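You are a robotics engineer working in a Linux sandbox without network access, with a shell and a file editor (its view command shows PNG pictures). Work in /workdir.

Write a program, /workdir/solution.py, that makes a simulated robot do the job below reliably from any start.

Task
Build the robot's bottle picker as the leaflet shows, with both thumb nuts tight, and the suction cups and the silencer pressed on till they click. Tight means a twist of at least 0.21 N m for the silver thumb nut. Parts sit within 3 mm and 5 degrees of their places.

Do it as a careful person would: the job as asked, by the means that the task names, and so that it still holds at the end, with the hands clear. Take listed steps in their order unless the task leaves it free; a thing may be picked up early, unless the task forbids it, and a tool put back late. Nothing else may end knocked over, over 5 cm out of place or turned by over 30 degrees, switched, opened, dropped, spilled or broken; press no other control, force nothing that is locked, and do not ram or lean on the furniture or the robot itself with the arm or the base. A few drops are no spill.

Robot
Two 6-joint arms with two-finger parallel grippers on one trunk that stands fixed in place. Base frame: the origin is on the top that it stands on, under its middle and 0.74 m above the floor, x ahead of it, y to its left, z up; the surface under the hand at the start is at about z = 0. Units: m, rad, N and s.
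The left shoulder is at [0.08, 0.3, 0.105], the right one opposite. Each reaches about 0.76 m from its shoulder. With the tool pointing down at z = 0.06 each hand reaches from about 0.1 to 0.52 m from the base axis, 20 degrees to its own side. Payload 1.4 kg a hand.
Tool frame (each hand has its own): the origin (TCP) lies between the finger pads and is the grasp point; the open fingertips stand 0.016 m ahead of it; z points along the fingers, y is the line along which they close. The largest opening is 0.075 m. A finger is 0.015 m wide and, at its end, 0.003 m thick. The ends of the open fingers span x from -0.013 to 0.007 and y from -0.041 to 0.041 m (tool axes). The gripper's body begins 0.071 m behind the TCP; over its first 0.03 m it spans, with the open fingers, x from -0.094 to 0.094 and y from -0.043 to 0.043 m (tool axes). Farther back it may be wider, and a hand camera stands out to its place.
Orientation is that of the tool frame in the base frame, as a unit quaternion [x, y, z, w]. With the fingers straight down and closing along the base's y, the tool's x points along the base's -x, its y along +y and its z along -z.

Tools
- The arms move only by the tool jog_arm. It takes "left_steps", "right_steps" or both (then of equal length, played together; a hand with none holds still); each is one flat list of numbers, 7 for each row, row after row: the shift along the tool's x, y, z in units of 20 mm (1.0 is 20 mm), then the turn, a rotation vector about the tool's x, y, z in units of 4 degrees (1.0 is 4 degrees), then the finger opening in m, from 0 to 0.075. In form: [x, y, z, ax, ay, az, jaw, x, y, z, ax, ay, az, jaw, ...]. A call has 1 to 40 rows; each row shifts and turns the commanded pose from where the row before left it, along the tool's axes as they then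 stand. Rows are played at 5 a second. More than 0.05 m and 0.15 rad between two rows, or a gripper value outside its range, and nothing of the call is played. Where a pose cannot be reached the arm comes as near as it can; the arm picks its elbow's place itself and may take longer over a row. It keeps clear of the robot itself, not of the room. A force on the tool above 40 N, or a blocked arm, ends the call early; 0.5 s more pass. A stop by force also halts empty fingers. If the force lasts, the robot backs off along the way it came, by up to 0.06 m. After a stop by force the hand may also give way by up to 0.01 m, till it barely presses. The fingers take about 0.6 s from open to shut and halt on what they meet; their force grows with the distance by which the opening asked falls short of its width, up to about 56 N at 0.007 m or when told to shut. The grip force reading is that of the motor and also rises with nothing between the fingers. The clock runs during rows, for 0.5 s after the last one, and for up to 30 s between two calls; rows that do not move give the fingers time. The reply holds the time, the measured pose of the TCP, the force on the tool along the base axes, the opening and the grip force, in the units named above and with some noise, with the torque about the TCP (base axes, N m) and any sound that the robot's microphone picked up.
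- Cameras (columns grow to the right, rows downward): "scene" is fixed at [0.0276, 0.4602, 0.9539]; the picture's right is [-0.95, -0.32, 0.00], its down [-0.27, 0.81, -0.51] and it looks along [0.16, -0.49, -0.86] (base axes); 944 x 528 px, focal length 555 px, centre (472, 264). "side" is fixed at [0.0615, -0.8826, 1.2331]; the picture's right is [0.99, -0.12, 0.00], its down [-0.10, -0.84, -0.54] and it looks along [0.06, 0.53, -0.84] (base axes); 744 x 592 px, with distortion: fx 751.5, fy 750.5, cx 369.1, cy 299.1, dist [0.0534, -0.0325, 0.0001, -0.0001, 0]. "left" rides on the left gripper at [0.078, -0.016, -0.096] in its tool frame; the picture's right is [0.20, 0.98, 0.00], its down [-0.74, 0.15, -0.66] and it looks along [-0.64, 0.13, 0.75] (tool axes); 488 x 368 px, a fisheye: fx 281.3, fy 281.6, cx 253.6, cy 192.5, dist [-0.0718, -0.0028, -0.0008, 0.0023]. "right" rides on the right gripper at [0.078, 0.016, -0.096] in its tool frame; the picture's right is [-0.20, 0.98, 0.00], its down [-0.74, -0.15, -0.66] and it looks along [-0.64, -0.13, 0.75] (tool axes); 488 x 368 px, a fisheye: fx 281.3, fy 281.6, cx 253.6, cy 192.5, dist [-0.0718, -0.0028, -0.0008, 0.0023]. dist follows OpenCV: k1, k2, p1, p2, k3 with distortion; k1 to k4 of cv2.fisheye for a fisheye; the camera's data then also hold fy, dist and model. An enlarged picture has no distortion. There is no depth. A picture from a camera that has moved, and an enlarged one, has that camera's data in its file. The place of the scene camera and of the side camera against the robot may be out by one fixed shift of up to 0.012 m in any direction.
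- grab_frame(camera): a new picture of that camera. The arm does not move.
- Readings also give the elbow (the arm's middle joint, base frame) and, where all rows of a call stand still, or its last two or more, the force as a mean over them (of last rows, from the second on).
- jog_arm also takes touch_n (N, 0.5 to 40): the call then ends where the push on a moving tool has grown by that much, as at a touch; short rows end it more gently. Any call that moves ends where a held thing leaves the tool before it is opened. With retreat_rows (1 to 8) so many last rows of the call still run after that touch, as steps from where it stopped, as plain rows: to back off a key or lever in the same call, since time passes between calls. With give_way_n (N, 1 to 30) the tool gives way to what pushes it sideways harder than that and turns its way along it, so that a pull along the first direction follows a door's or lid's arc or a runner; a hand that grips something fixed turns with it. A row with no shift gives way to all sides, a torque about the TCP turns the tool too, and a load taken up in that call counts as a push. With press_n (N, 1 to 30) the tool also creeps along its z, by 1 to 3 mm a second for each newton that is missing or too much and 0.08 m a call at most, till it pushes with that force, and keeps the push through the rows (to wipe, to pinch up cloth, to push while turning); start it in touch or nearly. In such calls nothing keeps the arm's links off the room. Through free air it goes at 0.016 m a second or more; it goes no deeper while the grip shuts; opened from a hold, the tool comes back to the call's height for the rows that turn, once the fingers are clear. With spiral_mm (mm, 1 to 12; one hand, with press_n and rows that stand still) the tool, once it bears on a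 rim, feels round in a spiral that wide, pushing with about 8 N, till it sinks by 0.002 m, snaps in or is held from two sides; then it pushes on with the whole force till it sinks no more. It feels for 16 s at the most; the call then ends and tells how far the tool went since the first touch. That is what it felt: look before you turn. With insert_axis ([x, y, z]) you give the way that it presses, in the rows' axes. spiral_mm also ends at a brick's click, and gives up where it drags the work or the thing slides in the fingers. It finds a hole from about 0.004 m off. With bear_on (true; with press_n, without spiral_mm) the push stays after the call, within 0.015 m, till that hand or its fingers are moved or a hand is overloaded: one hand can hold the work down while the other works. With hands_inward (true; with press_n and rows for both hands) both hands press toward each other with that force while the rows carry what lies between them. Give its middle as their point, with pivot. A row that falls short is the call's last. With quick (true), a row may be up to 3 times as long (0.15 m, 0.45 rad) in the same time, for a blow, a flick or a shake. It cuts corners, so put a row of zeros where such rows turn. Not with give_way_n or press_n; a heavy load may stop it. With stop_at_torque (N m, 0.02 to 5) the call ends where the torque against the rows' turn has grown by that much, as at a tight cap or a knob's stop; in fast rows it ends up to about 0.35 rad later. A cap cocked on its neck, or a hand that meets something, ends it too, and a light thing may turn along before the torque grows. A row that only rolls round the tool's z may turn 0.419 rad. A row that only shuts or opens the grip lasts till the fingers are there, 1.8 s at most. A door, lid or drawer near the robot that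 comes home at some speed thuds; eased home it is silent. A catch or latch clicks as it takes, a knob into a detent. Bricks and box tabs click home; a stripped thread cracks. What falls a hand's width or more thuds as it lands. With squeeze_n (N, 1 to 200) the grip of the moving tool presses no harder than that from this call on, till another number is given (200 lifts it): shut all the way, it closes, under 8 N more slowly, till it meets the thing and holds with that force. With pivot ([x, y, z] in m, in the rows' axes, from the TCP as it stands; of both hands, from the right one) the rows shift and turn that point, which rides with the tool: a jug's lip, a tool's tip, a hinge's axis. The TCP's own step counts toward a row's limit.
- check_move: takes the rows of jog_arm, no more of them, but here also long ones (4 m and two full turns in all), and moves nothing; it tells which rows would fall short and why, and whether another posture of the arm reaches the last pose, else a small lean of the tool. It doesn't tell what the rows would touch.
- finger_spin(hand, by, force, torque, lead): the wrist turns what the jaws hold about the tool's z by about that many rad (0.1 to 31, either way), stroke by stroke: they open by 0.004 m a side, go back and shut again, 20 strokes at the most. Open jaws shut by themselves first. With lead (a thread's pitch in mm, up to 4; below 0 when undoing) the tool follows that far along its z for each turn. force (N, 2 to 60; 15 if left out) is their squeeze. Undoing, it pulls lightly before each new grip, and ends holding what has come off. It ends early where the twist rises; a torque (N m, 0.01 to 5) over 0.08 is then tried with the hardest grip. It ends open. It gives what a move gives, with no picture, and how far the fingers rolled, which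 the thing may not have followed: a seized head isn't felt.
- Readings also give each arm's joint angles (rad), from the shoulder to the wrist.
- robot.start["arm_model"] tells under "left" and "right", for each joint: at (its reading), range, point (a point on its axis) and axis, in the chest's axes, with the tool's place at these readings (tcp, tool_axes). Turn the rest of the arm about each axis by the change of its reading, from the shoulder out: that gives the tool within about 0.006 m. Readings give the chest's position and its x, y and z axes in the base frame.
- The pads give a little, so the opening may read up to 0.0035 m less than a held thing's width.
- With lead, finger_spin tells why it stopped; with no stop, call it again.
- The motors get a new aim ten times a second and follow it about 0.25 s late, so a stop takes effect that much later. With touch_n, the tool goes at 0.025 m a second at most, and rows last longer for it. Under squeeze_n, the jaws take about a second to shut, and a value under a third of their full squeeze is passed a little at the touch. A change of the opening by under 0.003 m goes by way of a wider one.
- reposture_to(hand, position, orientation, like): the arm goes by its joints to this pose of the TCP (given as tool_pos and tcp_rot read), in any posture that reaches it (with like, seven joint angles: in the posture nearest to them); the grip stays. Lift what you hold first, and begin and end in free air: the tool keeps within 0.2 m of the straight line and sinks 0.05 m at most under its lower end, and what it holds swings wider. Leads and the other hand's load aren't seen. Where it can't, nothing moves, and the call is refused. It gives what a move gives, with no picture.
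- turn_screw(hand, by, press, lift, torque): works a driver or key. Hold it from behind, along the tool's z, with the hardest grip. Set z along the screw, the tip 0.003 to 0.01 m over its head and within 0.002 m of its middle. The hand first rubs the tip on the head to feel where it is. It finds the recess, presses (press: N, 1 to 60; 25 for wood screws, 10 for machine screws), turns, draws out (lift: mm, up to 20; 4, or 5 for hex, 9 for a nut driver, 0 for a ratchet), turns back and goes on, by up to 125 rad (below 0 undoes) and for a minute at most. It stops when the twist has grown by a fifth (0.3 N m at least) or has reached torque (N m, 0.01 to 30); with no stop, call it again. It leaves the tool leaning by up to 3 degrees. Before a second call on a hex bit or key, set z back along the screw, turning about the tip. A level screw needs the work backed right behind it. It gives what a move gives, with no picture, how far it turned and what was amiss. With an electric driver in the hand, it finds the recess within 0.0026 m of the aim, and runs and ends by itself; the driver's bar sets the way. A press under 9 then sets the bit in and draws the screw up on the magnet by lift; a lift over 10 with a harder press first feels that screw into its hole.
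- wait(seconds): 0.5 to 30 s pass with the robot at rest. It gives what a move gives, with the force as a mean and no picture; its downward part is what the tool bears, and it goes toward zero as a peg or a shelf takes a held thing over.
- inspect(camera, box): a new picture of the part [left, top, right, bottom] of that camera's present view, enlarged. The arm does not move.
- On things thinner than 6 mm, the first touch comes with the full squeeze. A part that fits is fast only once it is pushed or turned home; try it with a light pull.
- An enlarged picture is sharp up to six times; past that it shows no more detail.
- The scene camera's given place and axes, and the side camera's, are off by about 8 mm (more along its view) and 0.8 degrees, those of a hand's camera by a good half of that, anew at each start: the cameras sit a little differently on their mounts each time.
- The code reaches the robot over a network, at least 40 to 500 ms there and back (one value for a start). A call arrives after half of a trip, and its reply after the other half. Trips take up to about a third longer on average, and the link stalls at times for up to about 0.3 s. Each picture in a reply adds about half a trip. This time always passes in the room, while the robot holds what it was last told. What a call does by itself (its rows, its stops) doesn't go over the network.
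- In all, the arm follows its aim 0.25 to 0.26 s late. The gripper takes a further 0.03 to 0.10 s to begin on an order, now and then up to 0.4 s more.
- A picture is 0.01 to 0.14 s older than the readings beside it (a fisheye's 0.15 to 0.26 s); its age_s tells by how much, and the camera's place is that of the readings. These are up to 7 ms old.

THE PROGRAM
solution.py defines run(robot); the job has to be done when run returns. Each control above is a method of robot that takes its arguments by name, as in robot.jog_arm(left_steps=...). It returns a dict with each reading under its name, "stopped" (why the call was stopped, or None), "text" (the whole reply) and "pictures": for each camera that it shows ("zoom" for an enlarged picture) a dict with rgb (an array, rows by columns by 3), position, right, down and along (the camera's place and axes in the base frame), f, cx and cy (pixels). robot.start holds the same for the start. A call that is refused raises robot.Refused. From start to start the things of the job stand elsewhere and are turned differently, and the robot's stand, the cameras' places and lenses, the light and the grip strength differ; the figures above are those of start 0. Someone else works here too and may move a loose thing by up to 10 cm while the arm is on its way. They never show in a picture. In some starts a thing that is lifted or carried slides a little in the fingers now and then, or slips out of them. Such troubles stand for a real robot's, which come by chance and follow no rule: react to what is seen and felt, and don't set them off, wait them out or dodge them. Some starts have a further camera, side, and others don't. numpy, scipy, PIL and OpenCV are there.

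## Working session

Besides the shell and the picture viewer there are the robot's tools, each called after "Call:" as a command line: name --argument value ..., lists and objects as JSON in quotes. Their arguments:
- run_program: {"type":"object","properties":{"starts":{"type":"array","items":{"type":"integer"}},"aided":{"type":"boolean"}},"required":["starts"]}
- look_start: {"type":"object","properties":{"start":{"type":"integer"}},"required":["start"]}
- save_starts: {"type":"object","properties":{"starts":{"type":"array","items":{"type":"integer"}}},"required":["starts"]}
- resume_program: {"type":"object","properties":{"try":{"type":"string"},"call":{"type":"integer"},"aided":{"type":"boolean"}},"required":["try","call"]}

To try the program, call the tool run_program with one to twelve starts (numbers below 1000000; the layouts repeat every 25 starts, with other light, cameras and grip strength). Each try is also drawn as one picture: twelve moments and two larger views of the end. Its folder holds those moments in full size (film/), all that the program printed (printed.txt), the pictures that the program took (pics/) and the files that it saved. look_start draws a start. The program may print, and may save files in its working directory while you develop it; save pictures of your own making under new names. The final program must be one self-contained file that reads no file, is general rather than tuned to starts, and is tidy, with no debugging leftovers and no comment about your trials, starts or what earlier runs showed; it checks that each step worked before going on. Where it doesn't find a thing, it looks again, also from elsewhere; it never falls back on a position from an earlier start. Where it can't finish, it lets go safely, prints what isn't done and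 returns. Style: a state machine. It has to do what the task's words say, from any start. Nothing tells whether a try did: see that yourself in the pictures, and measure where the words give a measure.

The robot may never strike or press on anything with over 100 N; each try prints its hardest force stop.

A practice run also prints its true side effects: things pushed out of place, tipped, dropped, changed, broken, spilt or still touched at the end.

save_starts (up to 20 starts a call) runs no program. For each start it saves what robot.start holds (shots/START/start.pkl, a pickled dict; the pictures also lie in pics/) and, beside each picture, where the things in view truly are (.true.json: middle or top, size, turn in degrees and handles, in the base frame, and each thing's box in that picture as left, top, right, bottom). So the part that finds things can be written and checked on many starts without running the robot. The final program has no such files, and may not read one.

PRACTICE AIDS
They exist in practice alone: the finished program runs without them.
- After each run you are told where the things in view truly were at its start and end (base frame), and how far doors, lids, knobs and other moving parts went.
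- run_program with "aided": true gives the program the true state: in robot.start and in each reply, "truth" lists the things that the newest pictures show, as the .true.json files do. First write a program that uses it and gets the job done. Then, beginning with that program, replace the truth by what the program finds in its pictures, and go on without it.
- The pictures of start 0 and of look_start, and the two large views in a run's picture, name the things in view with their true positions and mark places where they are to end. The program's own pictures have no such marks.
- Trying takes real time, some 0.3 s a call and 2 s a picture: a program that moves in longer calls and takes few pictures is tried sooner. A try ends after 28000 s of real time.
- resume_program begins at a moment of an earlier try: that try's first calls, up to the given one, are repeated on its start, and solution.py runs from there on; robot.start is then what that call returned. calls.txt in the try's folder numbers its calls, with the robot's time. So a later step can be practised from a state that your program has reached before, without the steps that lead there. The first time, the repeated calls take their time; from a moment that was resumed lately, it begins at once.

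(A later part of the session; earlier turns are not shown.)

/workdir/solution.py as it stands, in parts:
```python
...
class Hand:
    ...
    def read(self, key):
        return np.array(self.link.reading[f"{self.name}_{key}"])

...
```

```bash
cd /workdir && python3 dev/build.py final && awk 'length>120' solution.py | head; wc -l solution.py; python3 -c "import ast;ast.parse(open('solution.py').read())"; grep -n "dbg\|snapshot\|truth\|open(" solution.py | head; diff /tmp/final_030.py solution.py | head -200
```

```text
2246 solution.py
881:        """How far the tightest joint is from its limit at a pose, both as read and in truth."""
1207:    def reopen(self, site):
2157:            world.reopen(site)
363a364
>     + [box((x - 5, x + 5), (y - 5, y + 5), (7, 10)) for x in (-42, 42) for y in (-62, 62)]
679c680
<     At least the share `visible` of its edges has to be in sight.
---
>     At least the share `visible` of its edges has to be in sight. A cup has to look red, the other parts grey.
684,685c685,687
<     red, green, _ = sample(view.image, view.pixels(apply(T, 0.8 * edges[:, :3] + 0.1 * UP * shape.height))).T
<     if (np.mean(red > 1.6 * green) > 0.35) != (shape is CUP):
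---
>     r, g, b = sample(view.image, view.pixels(apply(T, 0.8 * edges[:, :3] + 0.1 * UP * shape.height))).T
>     red, yellow = np.mean(r > 1.6 * g) > 0.35, np.mean(b < 0.62 * g) > 0.5
>     if not (red if shape is CUP else not red and not yellow):
1098,1099c1100,1104
<         """Points on the tool and on the wrist at a tool pose."""
<         return np.vstack([apply(T, tool_points)] + [rims(*limb) for limb in self.limbs(T)[2:]])
---
>         """Points on the tool and the wrist at a tool pose, and on a forearm that points back, towards the mast."""
>         _, (elbow, wrist, _), *limbs = self.limbs(T)
>         if wrist[0] < elbow[0]:
>             limbs += [(a, b, 0.04) for a, b in np.linspace(elbow, wrist, 8).reshape(4, 2, 3)]
>         return np.vstack([apply(T, tool_points)] + [rims(*limb) for limb in limbs])
1309a1315,1354
> def detour(hand, A, B, solids, tool_points):
>     """Poses that wind from A to B where no sweep is free, found by growing a tree from each end; or None."""
>     levers, random = np.array([0.3, 0.3, 0.3, 0.24, 0.17, 0.1]), np.random.default_rng(len(hand.failed_poses))
> 
>     def gaps(point):
>         T = hand.model.tool(point / levers)
>         skin = hand.skin(T, tool_points)
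>         return clearance(skin, solids), skin[:, 2].min(), hand.elbow_room(T, tool_points), 0.2 * hand.model.margin(T)
> 
>     def advance(start, aim):
>         """The free part of a straight way. The gaps may be as small as at an end only close to that end."""
>         for point in np.linspace(start, aim, int(norm(aim - start) / 0.007) + 2)[1:]:
>             needed = (at_ends - MM + norm(ends - point)[:, None] * (0.15, 0.25, 0.25, 0.1)).min(0)
>             if (gaps(point) < np.minimum(needed, (0.015, STEM.height, SAFE_ROOM, 0.008))).any():
>                 return
>             yield point
> 
>     def grow(tree, aim):
>         way = tree[norm(np.array([way[-1] for way in tree]) - aim).argmin()]
>         for point in advance(way[-1], aim):
>             tree.append(way := way + [point])
>         return way
> 
>     ends = np.array([hand.model.angles(T) for T in (A, B)]) * levers
>     at_ends, trees = np.array([gaps(end) for end in ends]), [[[end]] for end in ends]
>     for turn in range(1200):
>         order = (-1) ** turn
>         tree, other = trees[::order]
>         out = grow(tree, tree[random.integers(len(tree))][-1] + random.normal(0, 0.12, 6) * (random.random(6) < 0.4))
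>         back = grow(other, out[-1])
>         if norm(out[-1] - back[-1]) < MM:
>             way = (out + back[::-1])[::order]
>             for _ in range(60):
>                 a, b = np.sort(random.choice(len(way), 2, replace=False))
>                 short = way[:a + 1] + list(advance(way[a], way[b]))
>                 way = short + way[b + 1:] if norm(short[-1] - way[b]) < MM else way
>             return [hand.model.tool(point / levers) for point in way[::2]] + [B]
>     return None
> 
> 
1335c1380,1384
<     if spare < -5 * MM:
---
>     if spare >= -5 * MM:
>         rise, onward = legs[0][1:], legs[1][1:] + legs[2][1:] or [T]
>     elif T is not None and room([T], wide) > -2 * MM and (way := detour(hand, start, T, solids, wide)):
>         rise, onward = way[1:len(way) // 2], way[len(way) // 2:]
>     else:
1337d1385
<     rise, onward = legs[0][1:], legs[1][1:] + legs[2][1:] or [T]
1474c1522
<     if score < 0.72 * shape.least_match:
---
>     if score < (0.72 + 0.08 * min(part.tries, 2)) * shape.least_match:
1750c1798,1803
<     """Which of the parts to take next, and how. The hand that is busy already is favoured."""
---
>     """Which of the parts to take next, and how. Favoured are the busy hand, and parts that would get boxed in."""
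>     def rank(grasp):
>         middle = grasp.part.middle
>         beside_site = any(norm(middle[:2] - site.T[:2, 3]) < 0.08 for site in world.open_sites())
>         return not beside_site, grasp.cost - 0.4 * (grasp.hand is busy) - grasp.hand.side * middle[1]
> 
1754c1807
<             return min(options, key=lambda g: g.cost - 0.4 * (g.hand is busy) - g.hand.side * g.part.middle[1])
---
>             return min(options, key=rank)
```

Call:
run_program --starts '[12000,13052,14104,15156,16208,17260,18312,19364,20416,21468,22520,23572]'

```text
start 12000: the program ran to its end; ended at 985 s after 429 calls; force stops 0; side effects: none; picture: runs/034_start12000/film.png
truly, at the start (base frame, m): cup stem middle [0.174, 0.203, 0.027], turned -23.0 degrees; cup stem middle [0.439, 0.091, 0.027], turned 93.0 degrees; cup stem middle [0.108, 0.146, 0.027], turned 88.0 degrees; cup stem middle [0.111, -0.007, 0.027], turned 45.0 degrees; cup stem middle [0.43, 0.313, 0.027], turned 26.0 degrees; cup stem middle [0.234, 0.357, 0.027], turned -108.0 degrees; keeper plate middle [0.23, -0.05, 0.016], turned -90.0 degrees; suction cup middle [0.456, -0.295, 0.014], turned -176.0 degrees; suction cup middle [0.243, -0.549, 0.014], turned 97.0 degrees; suction cup middle [0.35, -0.451, 0.014], turned -30.0 degrees; suction cup middle [0.144, -0.071, 0.014], turned 141.0 degrees; suction cup middle [0.402, -0.231, 0.014], turned -88.0 degrees; suction cup middle [0.376, -0.31, 0.014], turned 66.0 degrees; silver thumb nut middle [0.383, 0.153, 0.008], turned -97.0 degrees; silver thumb nut middle [0.29, -0.386, 0.008], turned -110.0 degrees; exhaust silencer middle [0.416, 0.051, 0.026], turned 44.0 degrees
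truly, at the end (base frame, m): cup stem middle [0.335, -0.025, 0.059], turned 173.0 degrees; cup stem middle [0.335, -0.125, 0.059], turned 48.0 degrees; cup stem middle [0.335, -0.075, 0.059], turned 44.0 degrees; cup stem middle [0.335, -0.175, 0.059], turned 29.0 degrees; cup stem middle [0.335, 0.075, 0.059], turned -20.0 degrees; cup stem middle [0.335, 0.025, 0.059], turned 57.0 degrees; keeper plate middle [0.335, -0.05, 0.053], turned -90.0 degrees; suction cup middle [0.335, -0.075, 0.091], turned -57.0 degrees; suction cup middle [0.335, -0.175, 0.091], turned -143.0 degrees; suction cup middle [0.335, -0.125, 0.091], turned 74.0 degrees; suction cup middle [0.335, 0.075, 0.091], turned 139.0 degrees; suction cup middle [0.335, 0.025, 0.091], turned -163.0 degrees; suction cup middle [0.335, -0.025, 0.091], turned -159.0 degrees; silver thumb nut middle [0.335, 0.125, 0.065], turned 139.0 degrees; silver thumb nut middle [0.335, -0.225, 0.065], turned -142.0 degrees; exhaust silencer middle [0.395, -0.05, 0.06], turned -1.0 degrees
The thumb nut at y = 175 mm is tight at 0.39 N m.
The thumb nut at y = -175 mm is tight at 0.36 N m.
fetch: the suction cup is not where it was
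The bottle picker is built.

start 13052: the program ran to its end; ended at 950 s after 455 calls; force stops 0; side effects: none; picture: runs/034_start13052/film.png
truly, at the start (base frame, m): cup stem middle [0.29, -0.055, 0.027], turned -30.0 degrees; cup stem middle [0.453, 0.228, 0.027], turned 97.0 degrees; cup stem middle [0.432, 0.168, 0.009], turned -81.0 degrees; cup stem middle [0.388, 0.269, 0.027], turned -103.0 degrees; cup stem middle [0.092, -0.157, 0.027], turned -59.0 degrees; cup stem middle [0.423, 0.001, 0.027], turned -90.0 degrees; keeper plate middle [0.23, -0.15, 0.016], turned -90.0 degrees; suction cup middle [0.329, -0.561, 0.014], turned -131.0 degrees; suction cup middle [0.158, -0.164, 0.014], turned 87.0 degrees; suction cup middle [0.384, -0.271, 0.014], turned -153.0 degrees; suction cup middle [0.411, -0.408, 0.014], turned 93.0 degrees; suction cup middle [0.134, -0.407, 0.014], turned -15.0 degrees; suction cup middle [0.128, -0.579, 0.014], turned 162.0 degrees; silver thumb nut middle [0.175, -0.099, 0.008], turned 125.0 degrees; silver thumb nut middle [0.178, -0.294, 0.008], turned -96.0 degrees; exhaust silencer middle [0.18, -0.019, 0.026], turned 116.0 degrees
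truly, at the end (base frame, m): cup stem middle [0.335, -0.025, 0.059], turned -166.0 degrees; cup stem middle [0.335, -0.125, 0.059], turned -173.0 degrees; cup stem middle [0.335, -0.175, 0.059], turned 138.0 degrees; cup stem middle [0.335, -0.075, 0.059], turned 32.0 degrees; cup stem middle [0.335, -0.275, 0.059], turned 166.0 degrees; cup stem middle [0.335, -0.225, 0.059], turned 0.0 degrees; keeper plate middle [0.335, -0.15, 0.053], turned -90.0 degrees; suction cup middle [0.335, -0.175, 0.091], turned -11.0 degrees; suction cup middle [0.335, -0.025, 0.091], turned -169.0 degrees; suction cup middle [0.335, -0.275, 0.091], turned -78.0 degrees; suction cup middle [0.335, -0.125, 0.091], turned -178.0 degrees; suction cup middle [0.335, -0.075, 0.091], turned 90.0 degrees; suction cup middle [0.335, -0.225, 0.091], turned -48.0 degrees; silver thumb nut middle [0.335, -0.325, 0.065], turned -57.0 degrees; silver thumb nut middle [0.335, 0.025, 0.065], turned -53.0 degrees; exhaust silencer middle [0.395, -0.15, 0.06], turned 115.0 degrees
The thumb nut at y = -175 mm is tight at 0.37 N m.
The thumb nut at y = 175 mm is tight at 0.38 N m.
The bottle picker is built.

start 14104: the program ran to its end; ended at 957 s after 428 calls; force stops 0; side effects: none; picture: runs/034_start14104/film.png
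truly, at the start (base frame, m): cup stem middle [0.354, -0.042, 0.027], turned 17.0 degrees; cup stem middle [0.483, 0.076, 0.027], turned 41.0 degrees; cup stem middle [0.1, -0.016, 0.027], turned 148.0 degrees; cup stem middle [0.146, 0.008, 0.027], turned -88.0 degrees; cup stem middle [0.11, -0.097, 0.027], turned -60.0 degrees; cup stem middle [0.424, -0.081, 0.027], turned -66.0 degrees; keeper plate middle [0.23, -0.25, 0.016], turned -90.0 degrees; suction cup middle [0.434, -0.484, 0.014], turned 125.0 degrees; suction cup middle [0.421, -0.601, 0.014], turned -138.0 degrees; suction cup middle [0.355, -0.705, 0.014], turned 29.0 degrees; suction cup middle [0.301, -0.506, 0.014], turned 1.0 degrees; suction cup middle [0.279, -0.642, 0.014], turned 51.0 degrees; suction cup middle [0.197, -0.529, 0.014], turned -163.0 degrees; silver thumb nut middle [0.453, -0.146, 0.008], turned 2.0 degrees; silver thumb nut middle [0.348, -0.575, 0.008], turned 17.0 degrees; exhaust silencer middle [0.192, 0.205, 0.026], turned 126.0 degrees
truly, at the end (base frame, m): cup stem middle [0.335, -0.175, 0.059], turned -58.0 degrees; cup stem middle [0.335, -0.125, 0.059], turned 11.0 degrees; cup stem middle [0.335, -0.225, 0.059], turned 118.0 degrees; cup stem middle [0.335, -0.326, 0.059], turned -164.0 degrees; cup stem middle [0.335, -0.376, 0.059], turned -120.0 degrees; cup stem middle [0.335, -0.275, 0.059], turned 9.0 degrees; keeper plate middle [0.335, -0.251, 0.053], turned -90.0 degrees; suction cup middle [0.335, -0.175, 0.091], turned -40.0 degrees; suction cup middle [0.335, -0.225, 0.091], turned 86.0 degrees; suction cup middle [0.335, -0.125, 0.091], turned 164.0 degrees; suction cup middle [0.335, -0.275, 0.091], turned 135.0 degrees; suction cup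 middle [0.335, -0.376, 0.091], turned 36.0 degrees; suction cup middle [0.335, -0.326, 0.091], turned -28.0 degrees; silver thumb nut middle [0.335, -0.075, 0.065], turned -148.0 degrees; silver thumb nut middle [0.335, -0.425, 0.065], turned -63.0 degrees; exhaust silencer middle [0.395, -0.25, 0.06], turned 80.0 degrees
The thumb nut at y = -175 mm is tight at 0.36 N m.
The thumb nut at y = 175 mm is tight at 0.34 N m.
The bottle picker is built.

start 15156: the program ran to its end; ended at 971 s after 523 calls; force stops 0; side effects: none; picture: runs/034_start15156/film.png
truly, at the start (base frame, m): cup stem middle [0.089, 0.448, 0.027], turned 8.0 degrees; cup stem middle [0.4, 0.455, 0.027], turned -169.0 degrees; cup stem middle [0.452, -0.01, 0.027], turned -76.0 degrees; cup stem middle [0.294, 0.223, 0.027], turned 53.0 degrees; cup stem middle [0.394, 0.151, 0.027], turned 112.0 degrees; cup stem middle [0.425, 0.367, 0.027], turned 33.0 degrees; keeper plate middle [0.23, 0.05, 0.016], turned -90.0 degrees; suction cup middle [0.385, -0.122, 0.014], turned -55.0 degrees; suction cup middle [0.368, -0.459, 0.014], turned -6.0 degrees; suction cup middle [0.104, -0.139, 0.014], turned 21.0 degrees; suction cup middle [0.388, -0.317, 0.014], turned -126.0 degrees; suction cup middle [0.249, -0.299, 0.014], turned 43.0 degrees; suction cup middle [0.293, -0.23, 0.014], turned -5.0 degrees; silver thumb nut middle [0.169, 0.252, 0.008], turned -132.0 degrees; silver thumb nut middle [0.46, -0.4, 0.008], turned -58.0 degrees; exhaust silencer middle [0.168, 0.075, 0.026], turned 135.0 degrees
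truly, at the end (base frame, m): cup stem middle [0.335, 0.025, 0.059], turned 113.0 degrees; cup stem middle [0.335, 0.126, 0.059], turned 146.0 degrees; cup stem middle [0.335, -0.075, 0.059], turned 28.0 degrees; cup stem middle [0.335, -0.025, 0.059], turned 9.0 degrees; cup stem middle [0.335, 0.176, 0.059], turned 112.0 degrees; cup stem middle [0.335, 0.075, 0.059], turned -27.0 degrees; keeper plate middle [0.335, 0.051, 0.053], turned -90.0 degrees; suction cup middle [0.335, -0.075, 0.091], turned 49.0 degrees; suction cup middle [0.335, -0.025, 0.091], turned 145.0 degrees; suction cup middle [0.335, 0.176, 0.091], turned 36.0 degrees; suction cup middle [0.335, 0.025, 0.091], turned 174.0 degrees; suction cup middle [0.335, 0.075, 0.091], turned 74.0 degrees; suction cup middle [0.335, 0.126, 0.091], turned 68.0 degrees; silver thumb nut middle [0.335, 0.225, 0.065], turned -153.0 degrees; silver thumb nut middle [0.335, -0.125, 0.065], turned -106.0 degrees; exhaust silencer middle [0.395, 0.05, 0.06], turned 75.0 degrees
The thumb nut at y = -175 mm is tight at 0.36 N m.
The thumb nut at y = 175 mm is tight at 0.38 N m.
fetch: the fingers met something on their way down to the suction cup
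fetch: the fingers met something on their way down to the suction cup
The bottle picker is built.

start 16208: the program ran to its end; ended at 848 s after 422 calls; force stops 0; side effects: none; picture: runs/034_start16208/film.png
truly, at the start (base frame, m): cup stem middle [0.047, 0.549, 0.027], turned -95.0 degrees; cup stem middle [0.24, 0.692, 0.027], turned -28.0 degrees; cup stem middle [0.541, 0.495, 0.027], turned 178.0 degrees; cup stem middle [0.389, 0.385, 0.027], turned -86.0 degrees; cup stem middle [0.061, 0.459, 0.027], turned 142.0 degrees; cup stem middle [0.379, 0.428, 0.027], turned -153.0 degrees; keeper plate middle [0.23, 0.25, 0.016], turned -90.0 degrees; suction cup middle [0.459, 0.284, 0.014], turned -176.0 degrees; suction cup middle [0.348, -0.206, 0.014], turned -103.0 degrees; suction cup middle [0.454, -0.013, 0.014], turned 127.0 degrees; suction cup middle [0.274, -0.144, 0.014], turned -41.0 degrees; suction cup middle [0.08, 0.155, 0.014], turned -22.0 degrees; suction cup middle [0.43, 0.134, 0.014], turned -72.0 degrees; silver thumb nut middle [0.146, 0.597, 0.008], turned -10.0 degrees; silver thumb nut middle [0.335, 0.011, 0.008], turned -179.0 degrees; exhaust silencer middle [0.153, 0.204, 0.026], turned -17.0 degrees
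truly, at the end (base frame, m): cup stem middle [0.335, 0.326, 0.059], turned 175.0 degrees; cup stem middle [0.335, 0.275, 0.059], turned 1.0 degrees; cup stem middle [0.335, 0.125, 0.059], turned 133.0 degrees; cup stem middle [0.335, 0.376, 0.059], turned -86.0 degrees; cup stem middle [0.335, 0.225, 0.059], turned 83.0 degrees; cup stem middle [0.335, 0.175, 0.059], turned 178.0 degrees; keeper plate middle [0.335, 0.25, 0.053], turned -90.0 degrees; suction cup middle [0.335, 0.326, 0.091], turned 49.0 degrees; suction cup middle [0.335, 0.125, 0.091], turned -73.0 degrees; suction cup middle [0.335, 0.225, 0.091], turned -22.0 degrees; suction cup middle [0.335, 0.275, 0.091], turned -160.0 degrees; suction cup middle [0.335, 0.175, 0.091], turned -37.0 degrees; suction cup middle [0.335, 0.376, 0.091], turned -42.0 degrees; silver thumb nut middle [0.335, 0.075, 0.065], turned 136.0 degrees; silver thumb nut middle [0.335, 0.425, 0.065], turned -180.0 degrees; exhaust silencer middle [0.395, 0.25, 0.06], turned -48.0 degrees
The thumb nut at y = 175 mm is tight at 0.37 N m.
The thumb nut at y = -175 mm is tight at 0.36 N m.
The bottle picker is built.

start 17260: the program ran to its end; ended at 1022 s after 429 calls; force stops 0; side effects: none; picture: runs/034_start17260/film.png
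truly, at the start (base frame, m): cup stem middle [0.451, -0.118, 0.027], turned -162.0 degrees; cup stem middle [0.294, 0.302, 0.009], turned 38.0 degrees; cup stem middle [0.443, 0.252, 0.027], turned -168.0 degrees; cup stem middle [0.092, 0.091, 0.027], turned 134.0 degrees; cup stem middle [0.253, 0.286, 0.027], turned -88.0 degrees; cup stem middle [0.438, 0.054, 0.027], turned 70.0 degrees; keeper plate middle [0.23, -0.15, 0.016], turned -90.0 degrees; suction cup middle [0.561, -0.577, 0.014], turned 140.0 degrees; suction cup middle [0.425, -0.455, 0.014], turned 178.0 degrees; suction cup middle [0.126, -0.489, 0.014], turned 54.0 degrees; suction cup middle [0.357, -0.424, 0.014], turned 84.0 degrees; suction cup middle [0.241, -0.41, 0.014], turned -22.0 degrees; suction cup middle [0.32, -0.571, 0.014], turned -92.0 degrees; silver thumb nut middle [0.508, 0.2, 0.008], turned -98.0 degrees; silver thumb nut middle [0.127, -0.152, 0.008], turned -134.0 degrees; exhaust silencer middle [0.411, 0.189, 0.026], turned 74.0 degrees
truly, at the end (base frame, m): cup stem middle [0.335, -0.225, 0.059], turned 123.0 degrees; cup stem middle [0.335, -0.125, 0.059], turned 117.0 degrees; cup stem middle [0.335, -0.075, 0.059], turned 43.0 degrees; cup stem middle [0.335, -0.275, 0.059], turned 0.0 degrees; cup stem middle [0.335, -0.024, 0.059], turned 122.0 degrees; cup stem middle [0.335, -0.175, 0.059], turned -95.0 degrees; keeper plate middle [0.335, -0.15, 0.053], turned -90.0 degrees; suction cup middle [0.335, -0.024, 0.091], turned -131.0 degrees; suction cup middle [0.335, -0.125, 0.091], turned -93.0 degrees; suction cup middle [0.335, -0.225, 0.091], turned -157.0 degrees; suction cup middle [0.335, -0.075, 0.091], turned -157.0 degrees; suction cup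 middle [0.335, -0.175, 0.091], turned 82.0 degrees; suction cup middle [0.335, -0.275, 0.091], turned 27.0 degrees; silver thumb nut middle [0.335, 0.025, 0.065], turned 50.0 degrees; silver thumb nut middle [0.335, -0.325, 0.065], turned 117.0 degrees; exhaust silencer middle [0.395, -0.15, 0.06], turned 44.0 degrees
The thumb nut at y = -175 mm is tight at 0.37 N m.
The thumb nut at y = 175 mm is tight at 0.37 N m.
The bottle picker is built.

start 18312: the program ran to its end; ended at 1000 s after 519 calls; force stops 0; side effects: none; picture: runs/034_start18312/film.png
truly, at the start (base frame, m): cup stem middle [0.268, 0.678, 0.027], turned -63.0 degrees; cup stem middle [0.113, 0.549, 0.027], turned -80.0 degrees; cup stem middle [0.402, 0.512, 0.027], turned -171.0 degrees; cup stem middle [0.178, 0.691, 0.027], turned 84.0 degrees; cup stem middle [0.451, 0.472, 0.027], turned 5.0 degrees; cup stem middle [0.436, 0.308, 0.027], turned 98.0 degrees; keeper plate middle [0.23, 0.25, 0.016], turned -90.0 degrees; suction cup middle [0.447, 0.169, 0.014], turned 174.0 degrees; suction cup middle [0.115, -0.151, 0.014], turned 127.0 degrees; suction cup middle [0.414, 0.05, 0.014], turned 169.0 degrees; suction cup middle [0.228, -0.155, 0.014], turned -138.0 degrees; suction cup middle [0.489, 0.036, 0.014], turned -161.0 degrees; suction cup middle [0.386, -0.165, 0.014], turned 118.0 degrees; silver thumb nut middle [0.175, 0.277, 0.008], turned 98.0 degrees; silver thumb nut middle [0.247, -0.029, 0.008], turned 99.0 degrees; exhaust silencer middle [0.185, 0.525, 0.026], turned -160.0 degrees
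truly, at the end (base frame, m): cup stem middle [0.335, 0.275, 0.059], turned 177.0 degrees; cup stem middle [0.335, 0.326, 0.059], turned -155.0 degrees; cup stem middle [0.335, 0.175, 0.059], turned 159.0 degrees; cup stem middle [0.335, 0.376, 0.059], turned 24.0 degrees; cup stem middle [0.335, 0.225, 0.059], turned 65.0 degrees; cup stem middle [0.335, 0.125, 0.059], turned 8.0 degrees; keeper plate middle [0.335, 0.25, 0.053], turned -90.0 degrees; suction cup middle [0.335, 0.376, 0.091], turned -6.0 degrees; suction cup middle [0.335, 0.225, 0.091], turned 142.0 degrees; suction cup middle [0.335, 0.326, 0.091], turned 94.0 degrees; suction cup middle [0.335, 0.275, 0.091], turned -34.0 degrees; suction cup middle [0.335, 0.175, 0.091], turned -131.0 degrees; suction cup middle [0.335, 0.125, 0.091], turned -166.0 degrees; silver thumb nut middle [0.335, 0.075, 0.065], turned 49.0 degrees; silver thumb nut middle [0.335, 0.425, 0.065], turned 95.0 degrees; exhaust silencer middle [0.395, 0.25, 0.06], turned 125.0 degrees
The thumb nut at y = 175 mm is tight at 0.38 N m.
The thumb nut at y = -175 mm is tight at 0.37 N m.
fetch: the suction cup is not where it was
fetch: the fingers met something on their way down to the suction cup
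fetch: the fingers met something on their way down to the suction cup
The bottle picker is built.

start 19364: the program ran to its end; ended at 1013 s after 493 calls; force stops 1, the hardest at 40 N; side effects: none; picture: runs/034_start19364/film.png
truly, at the start (base frame, m): cup stem middle [0.437, 0.588, 0.027], turned -67.0 degrees; cup stem middle [0.127, 0.164, 0.027], turned 133.0 degrees; cup stem middle [0.451, 0.345, 0.027], turned 133.0 degrees; cup stem middle [0.501, 0.319, 0.027], turned 62.0 degrees; cup stem middle [0.156, 0.39, 0.027], turned -57.0 degrees; cup stem middle [0.297, 0.343, 0.027], turned -170.0 degrees; keeper plate middle [0.229, 0.147, 0.016], turned -89.0 degrees; suction cup middle [0.513, -0.247, 0.014], turned -100.0 degrees; suction cup middle [0.197, -0.254, 0.014], turned 15.0 degrees; suction cup middle [0.119, 0.078, 0.014], turned -63.0 degrees; suction cup middle [0.441, -0.033, 0.014], turned -156.0 degrees; suction cup middle [0.117, -0.1, 0.014], turned 66.0 degrees; suction cup middle [0.408, -0.108, 0.014], turned -35.0 degrees; silver thumb nut middle [0.403, 0.285, 0.008], turned 54.0 degrees; silver thumb nut middle [0.295, -0.17, 0.008], turned 153.0 degrees; exhaust silencer middle [0.263, 0.413, 0.009], turned -33.0 degrees
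truly, at the end (base frame, m): cup stem middle [0.335, 0.175, 0.059], turned 114.0 degrees; cup stem middle [0.335, 0.276, 0.059], turned 118.0 degrees; cup stem middle [0.335, 0.075, 0.059], turned -17.0 degrees; cup stem middle [0.335, 0.025, 0.059], turned 17.0 degrees; cup stem middle [0.335, 0.125, 0.059], turned -57.0 degrees; cup stem middle [0.335, 0.225, 0.059], turned -160.0 degrees; keeper plate middle [0.334, 0.15, 0.053], turned -90.0 degrees; suction cup middle [0.335, 0.125, 0.091], turned -69.0 degrees; suction cup middle [0.335, 0.025, 0.091], turned -120.0 degrees; suction cup middle [0.335, 0.225, 0.091], turned -62.0 degrees; suction cup middle [0.335, 0.276, 0.091], turned -5.0 degrees; suction cup middle [0.335, 0.175, 0.091], turned 96.0 degrees; suction cup middle [0.335, 0.075, 0.091], turned 10.0 degrees; silver thumb nut middle [0.335, 0.325, 0.065], turned 19.0 degrees; silver thumb nut middle [0.335, -0.025, 0.065], turned 101.0 degrees; exhaust silencer middle [0.395, 0.15, 0.06], turned 153.0 degrees
align: the left hand did not get through: stopped in row 3 (left hand): the force on the tool passed its limit at 40 N (the readings are from after the stop); the commanded pose is now the measured one
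The thumb nut at y = 175 mm is tight at 0.36 N m.
fetch: the thumb nut is not where it was
The thumb nut at y = -175 mm is tight at 0.36 N m.
The bottle picker is built.

start 20416: the program ran to its end; ended at 1010 s after 445 calls; force stops 0; side effects: none; picture: runs/034_start20416/film.png
truly, at the start (base frame, m): cup stem middle [0.25, 0.565, 0.027], turned -70.0 degrees; cup stem middle [0.427, 0.193, 0.027], turned 97.0 degrees; cup stem middle [0.471, 0.461, 0.027], turned -80.0 degrees; cup stem middle [0.435, 0.294, 0.027], turned -32.0 degrees; cup stem middle [0.176, 0.565, 0.027], turned 115.0 degrees; cup stem middle [0.271, 0.341, 0.01], turned -148.0 degrees; keeper plate middle [0.23, 0.15, 0.016], turned -90.0 degrees; suction cup middle [0.382, -0.227, 0.014], turned -70.0 degrees; suction cup middle [0.454, -0.125, 0.014], turned -44.0 degrees; suction cup middle [0.219, -0.085, 0.014], turned -20.0 degrees; suction cup middle [0.421, -0.032, 0.014], turned -107.0 degrees; suction cup middle [0.081, -0.091, 0.014], turned 169.0 degrees; suction cup middle [0.248, -0.254, 0.014], turned 54.0 degrees; silver thumb nut middle [0.318, 0.62, 0.008], turned 100.0 degrees; silver thumb nut middle [0.302, -0.166, 0.008], turned -52.0 degrees; exhaust silencer middle [0.37, 0.355, 0.026], turned 25.0 degrees
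truly, at the end (base frame, m): cup stem middle [0.335, 0.225, 0.059], turned 155.0 degrees; cup stem middle [0.335, 0.075, 0.059], turned 7.0 degrees; cup stem middle [0.335, 0.175, 0.059], turned 131.0 degrees; cup stem middle [0.335, 0.125, 0.059], turned -62.0 degrees; cup stem middle [0.335, 0.275, 0.059], turned 40.0 degrees; cup stem middle [0.335, 0.024, 0.059], turned -119.0 degrees; keeper plate middle [0.335, 0.15, 0.053], turned -90.0 degrees; suction cup middle [0.335, 0.075, 0.091], turned -10.0 degrees; suction cup middle [0.335, 0.125, 0.091], turned 16.0 degrees; suction cup middle [0.335, 0.275, 0.091], turned -20.0 degrees; suction cup middle [0.335, 0.175, 0.091], turned 118.0 degrees; suction cup middle [0.335, 0.225, 0.091], turned 79.0 degrees; suction cup middle [0.335, 0.024, 0.091], turned -21.0 degrees; silver thumb nut middle [0.335, 0.325, 0.065], turned -59.0 degrees; silver thumb nut middle [0.335, -0.025, 0.065], turned -115.0 degrees; exhaust silencer middle [0.395, 0.15, 0.06], turned -49.0 degrees
fetch: the thumb nut is not where it was
The thumb nut at y = 175 mm is tight at 0.36 N m.
The thumb nut at y = -175 mm is tight at 0.40 N m.
The bottle picker is built.

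start 21468: the program ran to its end; ended at 951 s after 426 calls; force stops 0; side effects: none; picture: runs/034_start21468/film.png
truly, at the start (base frame, m): cup stem middle [0.496, 0.589, 0.027], turned -94.0 degrees; cup stem middle [0.111, 0.516, 0.027], turned -22.0 degrees; cup stem middle [0.165, 0.661, 0.027], turned -174.0 degrees; cup stem middle [0.086, 0.564, 0.027], turned -13.0 degrees; cup stem middle [0.251, 0.669, 0.027], turned 108.0 degrees; cup stem middle [0.252, 0.491, 0.027], turned 52.0 degrees; keeper plate middle [0.23, 0.25, 0.016], turned -90.0 degrees; suction cup middle [0.138, 0.194, 0.014], turned 131.0 degrees; suction cup middle [0.387, -0.032, 0.014], turned 101.0 degrees; suction cup middle [0.094, 0.021, 0.014], turned 144.0 degrees; suction cup middle [0.158, -0.068, 0.014], turned -13.0 degrees; suction cup middle [0.127, -0.143, 0.014], turned -91.0 degrees; suction cup middle [0.239, -0.013, 0.014], turned 114.0 degrees; silver thumb nut middle [0.252, 0.717, 0.008], turned -1.0 degrees; silver thumb nut middle [0.542, -0.071, 0.008], turned 67.0 degrees; exhaust silencer middle [0.372, 0.365, 0.026], turned 80.0 degrees
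truly, at the end (base frame, m): cup stem middle [0.335, 0.125, 0.059], turned -139.0 degrees; cup stem middle [0.335, 0.275, 0.059], turned -97.0 degrees; cup stem middle [0.335, 0.376, 0.059], turned 125.0 degrees; cup stem middle [0.335, 0.326, 0.059], turned -102.0 degrees; cup stem middle [0.335, 0.225, 0.059], turned -11.0 degrees; cup stem middle [0.335, 0.175, 0.059], turned 22.0 degrees; keeper plate middle [0.335, 0.251, 0.053], turned -90.0 degrees; suction cup middle [0.335, 0.376, 0.091], turned -169.0 degrees; suction cup middle [0.335, 0.225, 0.091], turned 176.0 degrees; suction cup middle [0.335, 0.125, 0.091], turned 85.0 degrees; suction cup middle [0.335, 0.275, 0.091], turned 17.0 degrees; suction cup middle [0.335, 0.175, 0.091], turned 178.0 degrees; suction cup middle [0.335, 0.326, 0.091], turned 100.0 degrees; silver thumb nut middle [0.335, 0.425, 0.065], turned 130.0 degrees; silver thumb nut middle [0.335, 0.075, 0.065], turned -162.0 degrees; exhaust silencer middle [0.395, 0.25, 0.06], turned 79.0 degrees
The thumb nut at y = 175 mm is tight at 0.39 N m.
The thumb nut at y = -175 mm is tight at 0.37 N m.
The bottle picker is built.

start 22520: the program ran to its end; ended at 1077 s after 506 calls; force stops 0; side effects: none; picture: runs/034_start22520/film.png
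truly, at the start (base frame, m): cup stem middle [0.517, 0.598, 0.027], turned 35.0 degrees; cup stem middle [0.338, 0.71, 0.027], turned 145.0 degrees; cup stem middle [0.239, 0.669, 0.027], turned 145.0 degrees; cup stem middle [0.384, 0.466, 0.027], turned 74.0 degrees; cup stem middle [0.469, 0.457, 0.027], turned 21.0 degrees; cup stem middle [0.147, 0.302, 0.027], turned 16.0 degrees; keeper plate middle [0.23, 0.25, 0.016], turned -90.0 degrees; suction cup middle [0.117, 0.001, 0.014], turned -7.0 degrees; suction cup middle [0.338, 0.001, 0.014], turned 157.0 degrees; suction cup middle [0.126, 0.195, 0.014], turned 128.0 degrees; suction cup middle [0.507, -0.229, 0.014], turned -4.0 degrees; suction cup middle [0.221, -0.061, 0.014], turned 2.0 degrees; suction cup middle [0.285, -0.232, 0.014], turned 104.0 degrees; silver thumb nut middle [0.12, 0.443, 0.008], turned -32.0 degrees; silver thumb nut middle [0.451, 0.113, 0.008], turned 86.0 degrees; exhaust silencer middle [0.451, 0.376, 0.026], turned 172.0 degrees
truly, at the end (base frame, m): cup stem middle [0.335, 0.175, 0.059], turned -25.0 degrees; cup stem middle [0.335, 0.225, 0.059], turned 70.0 degrees; cup stem middle [0.335, 0.376, 0.059], turned 10.0 degrees; cup stem middle [0.335, 0.326, 0.059], turned -1.0 degrees; cup stem middle [0.335, 0.275, 0.059], turned -82.0 degrees; cup stem middle [0.335, 0.125, 0.059], turned -44.0 degrees; keeper plate middle [0.335, 0.251, 0.053], turned -90.0 degrees; suction cup middle [0.335, 0.225, 0.091], turned -21.0 degrees; suction cup middle [0.335, 0.326, 0.091], turned -157.0 degrees; suction cup middle [0.335, 0.275, 0.091], turned 53.0 degrees; suction cup middle [0.335, 0.125, 0.091], turned 27.0 degrees; suction cup middle [0.335, 0.376, 0.091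], turned 137.0 degrees; suction cup middle [0.335, 0.175, 0.091], turned 12.0 degrees; silver thumb nut middle [0.335, 0.425, 0.065], turned -112.0 degrees; silver thumb nut middle [0.335, 0.075, 0.065], turned -112.0 degrees; exhaust silencer middle [0.395, 0.25, 0.06], turned 83.0 degrees
The thumb nut at y = 175 mm is tight at 0.39 N m.
The thumb nut at y = -175 mm is tight at 0.36 N m.
align: the suction cup slipped out of the right hand
seat: the suction cup at y = -75 mm did not click
seat: the suction cup at y = -75 mm did not click
seat: the suction cup at y = -75 mm does not go down
The bottle picker is built.

start 23572: the program ran to its end; ended at 941 s after 422 calls; force stops 0; side effects: none; picture: runs/034_start23572/film.png
truly, at the start (base frame, m): cup stem middle [0.406, 0.371, 0.027], turned -22.0 degrees; cup stem middle [0.43, 0.435, 0.027], turned 42.0 degrees; cup stem middle [0.096, 0.606, 0.027], turned -140.0 degrees; cup stem middle [0.288, 0.449, 0.027], turned -3.0 degrees; cup stem middle [0.38, 0.432, 0.027], turned 53.0 degrees; cup stem middle [0.45, 0.574, 0.027], turned 157.0 degrees; keeper plate middle [0.23, 0.25, 0.016], turned -90.0 degrees; suction cup middle [0.126, 0.028, 0.014], turned 9.0 degrees; suction cup middle [0.264, -0.12, 0.014], turned 36.0 degrees; suction cup middle [0.371, 0.015, 0.014], turned 146.0 degrees; suction cup middle [0.432, -0.15, 0.014], turned -31.0 degrees; suction cup middle [0.405, -0.063, 0.014], turned 147.0 degrees; suction cup middle [0.252, -0.024, 0.014], turned 126.0 degrees; silver thumb nut middle [0.155, 0.466, 0.008], turned -130.0 degrees; silver thumb nut middle [0.094, -0.145, 0.008], turned -34.0 degrees; exhaust silencer middle [0.108, 0.544, 0.026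], turned -92.0 degrees
truly, at the end (base frame, m): cup stem middle [0.335, 0.376, 0.059], turned -8.0 degrees; cup stem middle [0.335, 0.275, 0.059], turned 41.0 degrees; cup stem middle [0.335, 0.325, 0.059], turned 129.0 degrees; cup stem middle [0.335, 0.125, 0.059], turned 177.0 degrees; cup stem middle [0.335, 0.175, 0.059], turned 39.0 degrees; cup stem middle [0.335, 0.225, 0.059], turned -8.0 degrees; keeper plate middle [0.335, 0.251, 0.053], turned -90.0 degrees; suction cup middle [0.335, 0.376, 0.091], turned 158.0 degrees; suction cup middle [0.335, 0.225, 0.091], turned -83.0 degrees; suction cup middle [0.335, 0.275, 0.091], turned 178.0 degrees; suction cup middle [0.335, 0.125, 0.091], turned -20.0 degrees; suction cup middle [0.335, 0.175, 0.091], turned -154.0 degrees; suction cup middle [0.335, 0.325, 0.091], turned 111.0 degrees; silver thumb nut middle [0.335, 0.425, 0.065], turned 121.0 degrees; silver thumb nut middle [0.335, 0.075, 0.065], turned 173.0 degrees; exhaust silencer middle [0.395, 0.25, 0.06], turned -167.0 degrees
align: the keeper plate slipped out of the left hand
The thumb nut at y = 175 mm is tight at 0.37 N m.
The thumb nut at y = -175 mm is tight at 0.40 N m.
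The bottle picker is built.
```

```bash
cd /workdir/runs; ls 034_start22520 | head -20; cat 034_start22520/printed.txt; wc -l 034_start22520/calls.txt; grep -n -i "click\|thud\|sound" 034_start22520/calls.txt | cut -c1-260 | head -40; tail -5 034_start22520/calls.txt | cut -c1-300
```

```text
calls.txt
film
film.png
pics
printed.txt
solution.py
The thumb nut at y = 175 mm is tight at 0.39 N m.
The thumb nut at y = -175 mm is tight at 0.36 N m.
align: the suction cup slipped out of the right hand
seat: the suction cup at y = -75 mm did not click
seat: the suction cup at y = -75 mm did not click
seat: the suction cup at y = -75 mm does not go down
The bottle picker is built.
506 034_start22520/calls.txt
502 1067.3 s jog_arm
503 1069.0 s jog_arm
504 1070.9 s jog_arm
505 1071.1 s inspect
506 1077.0 s jog_arm
```

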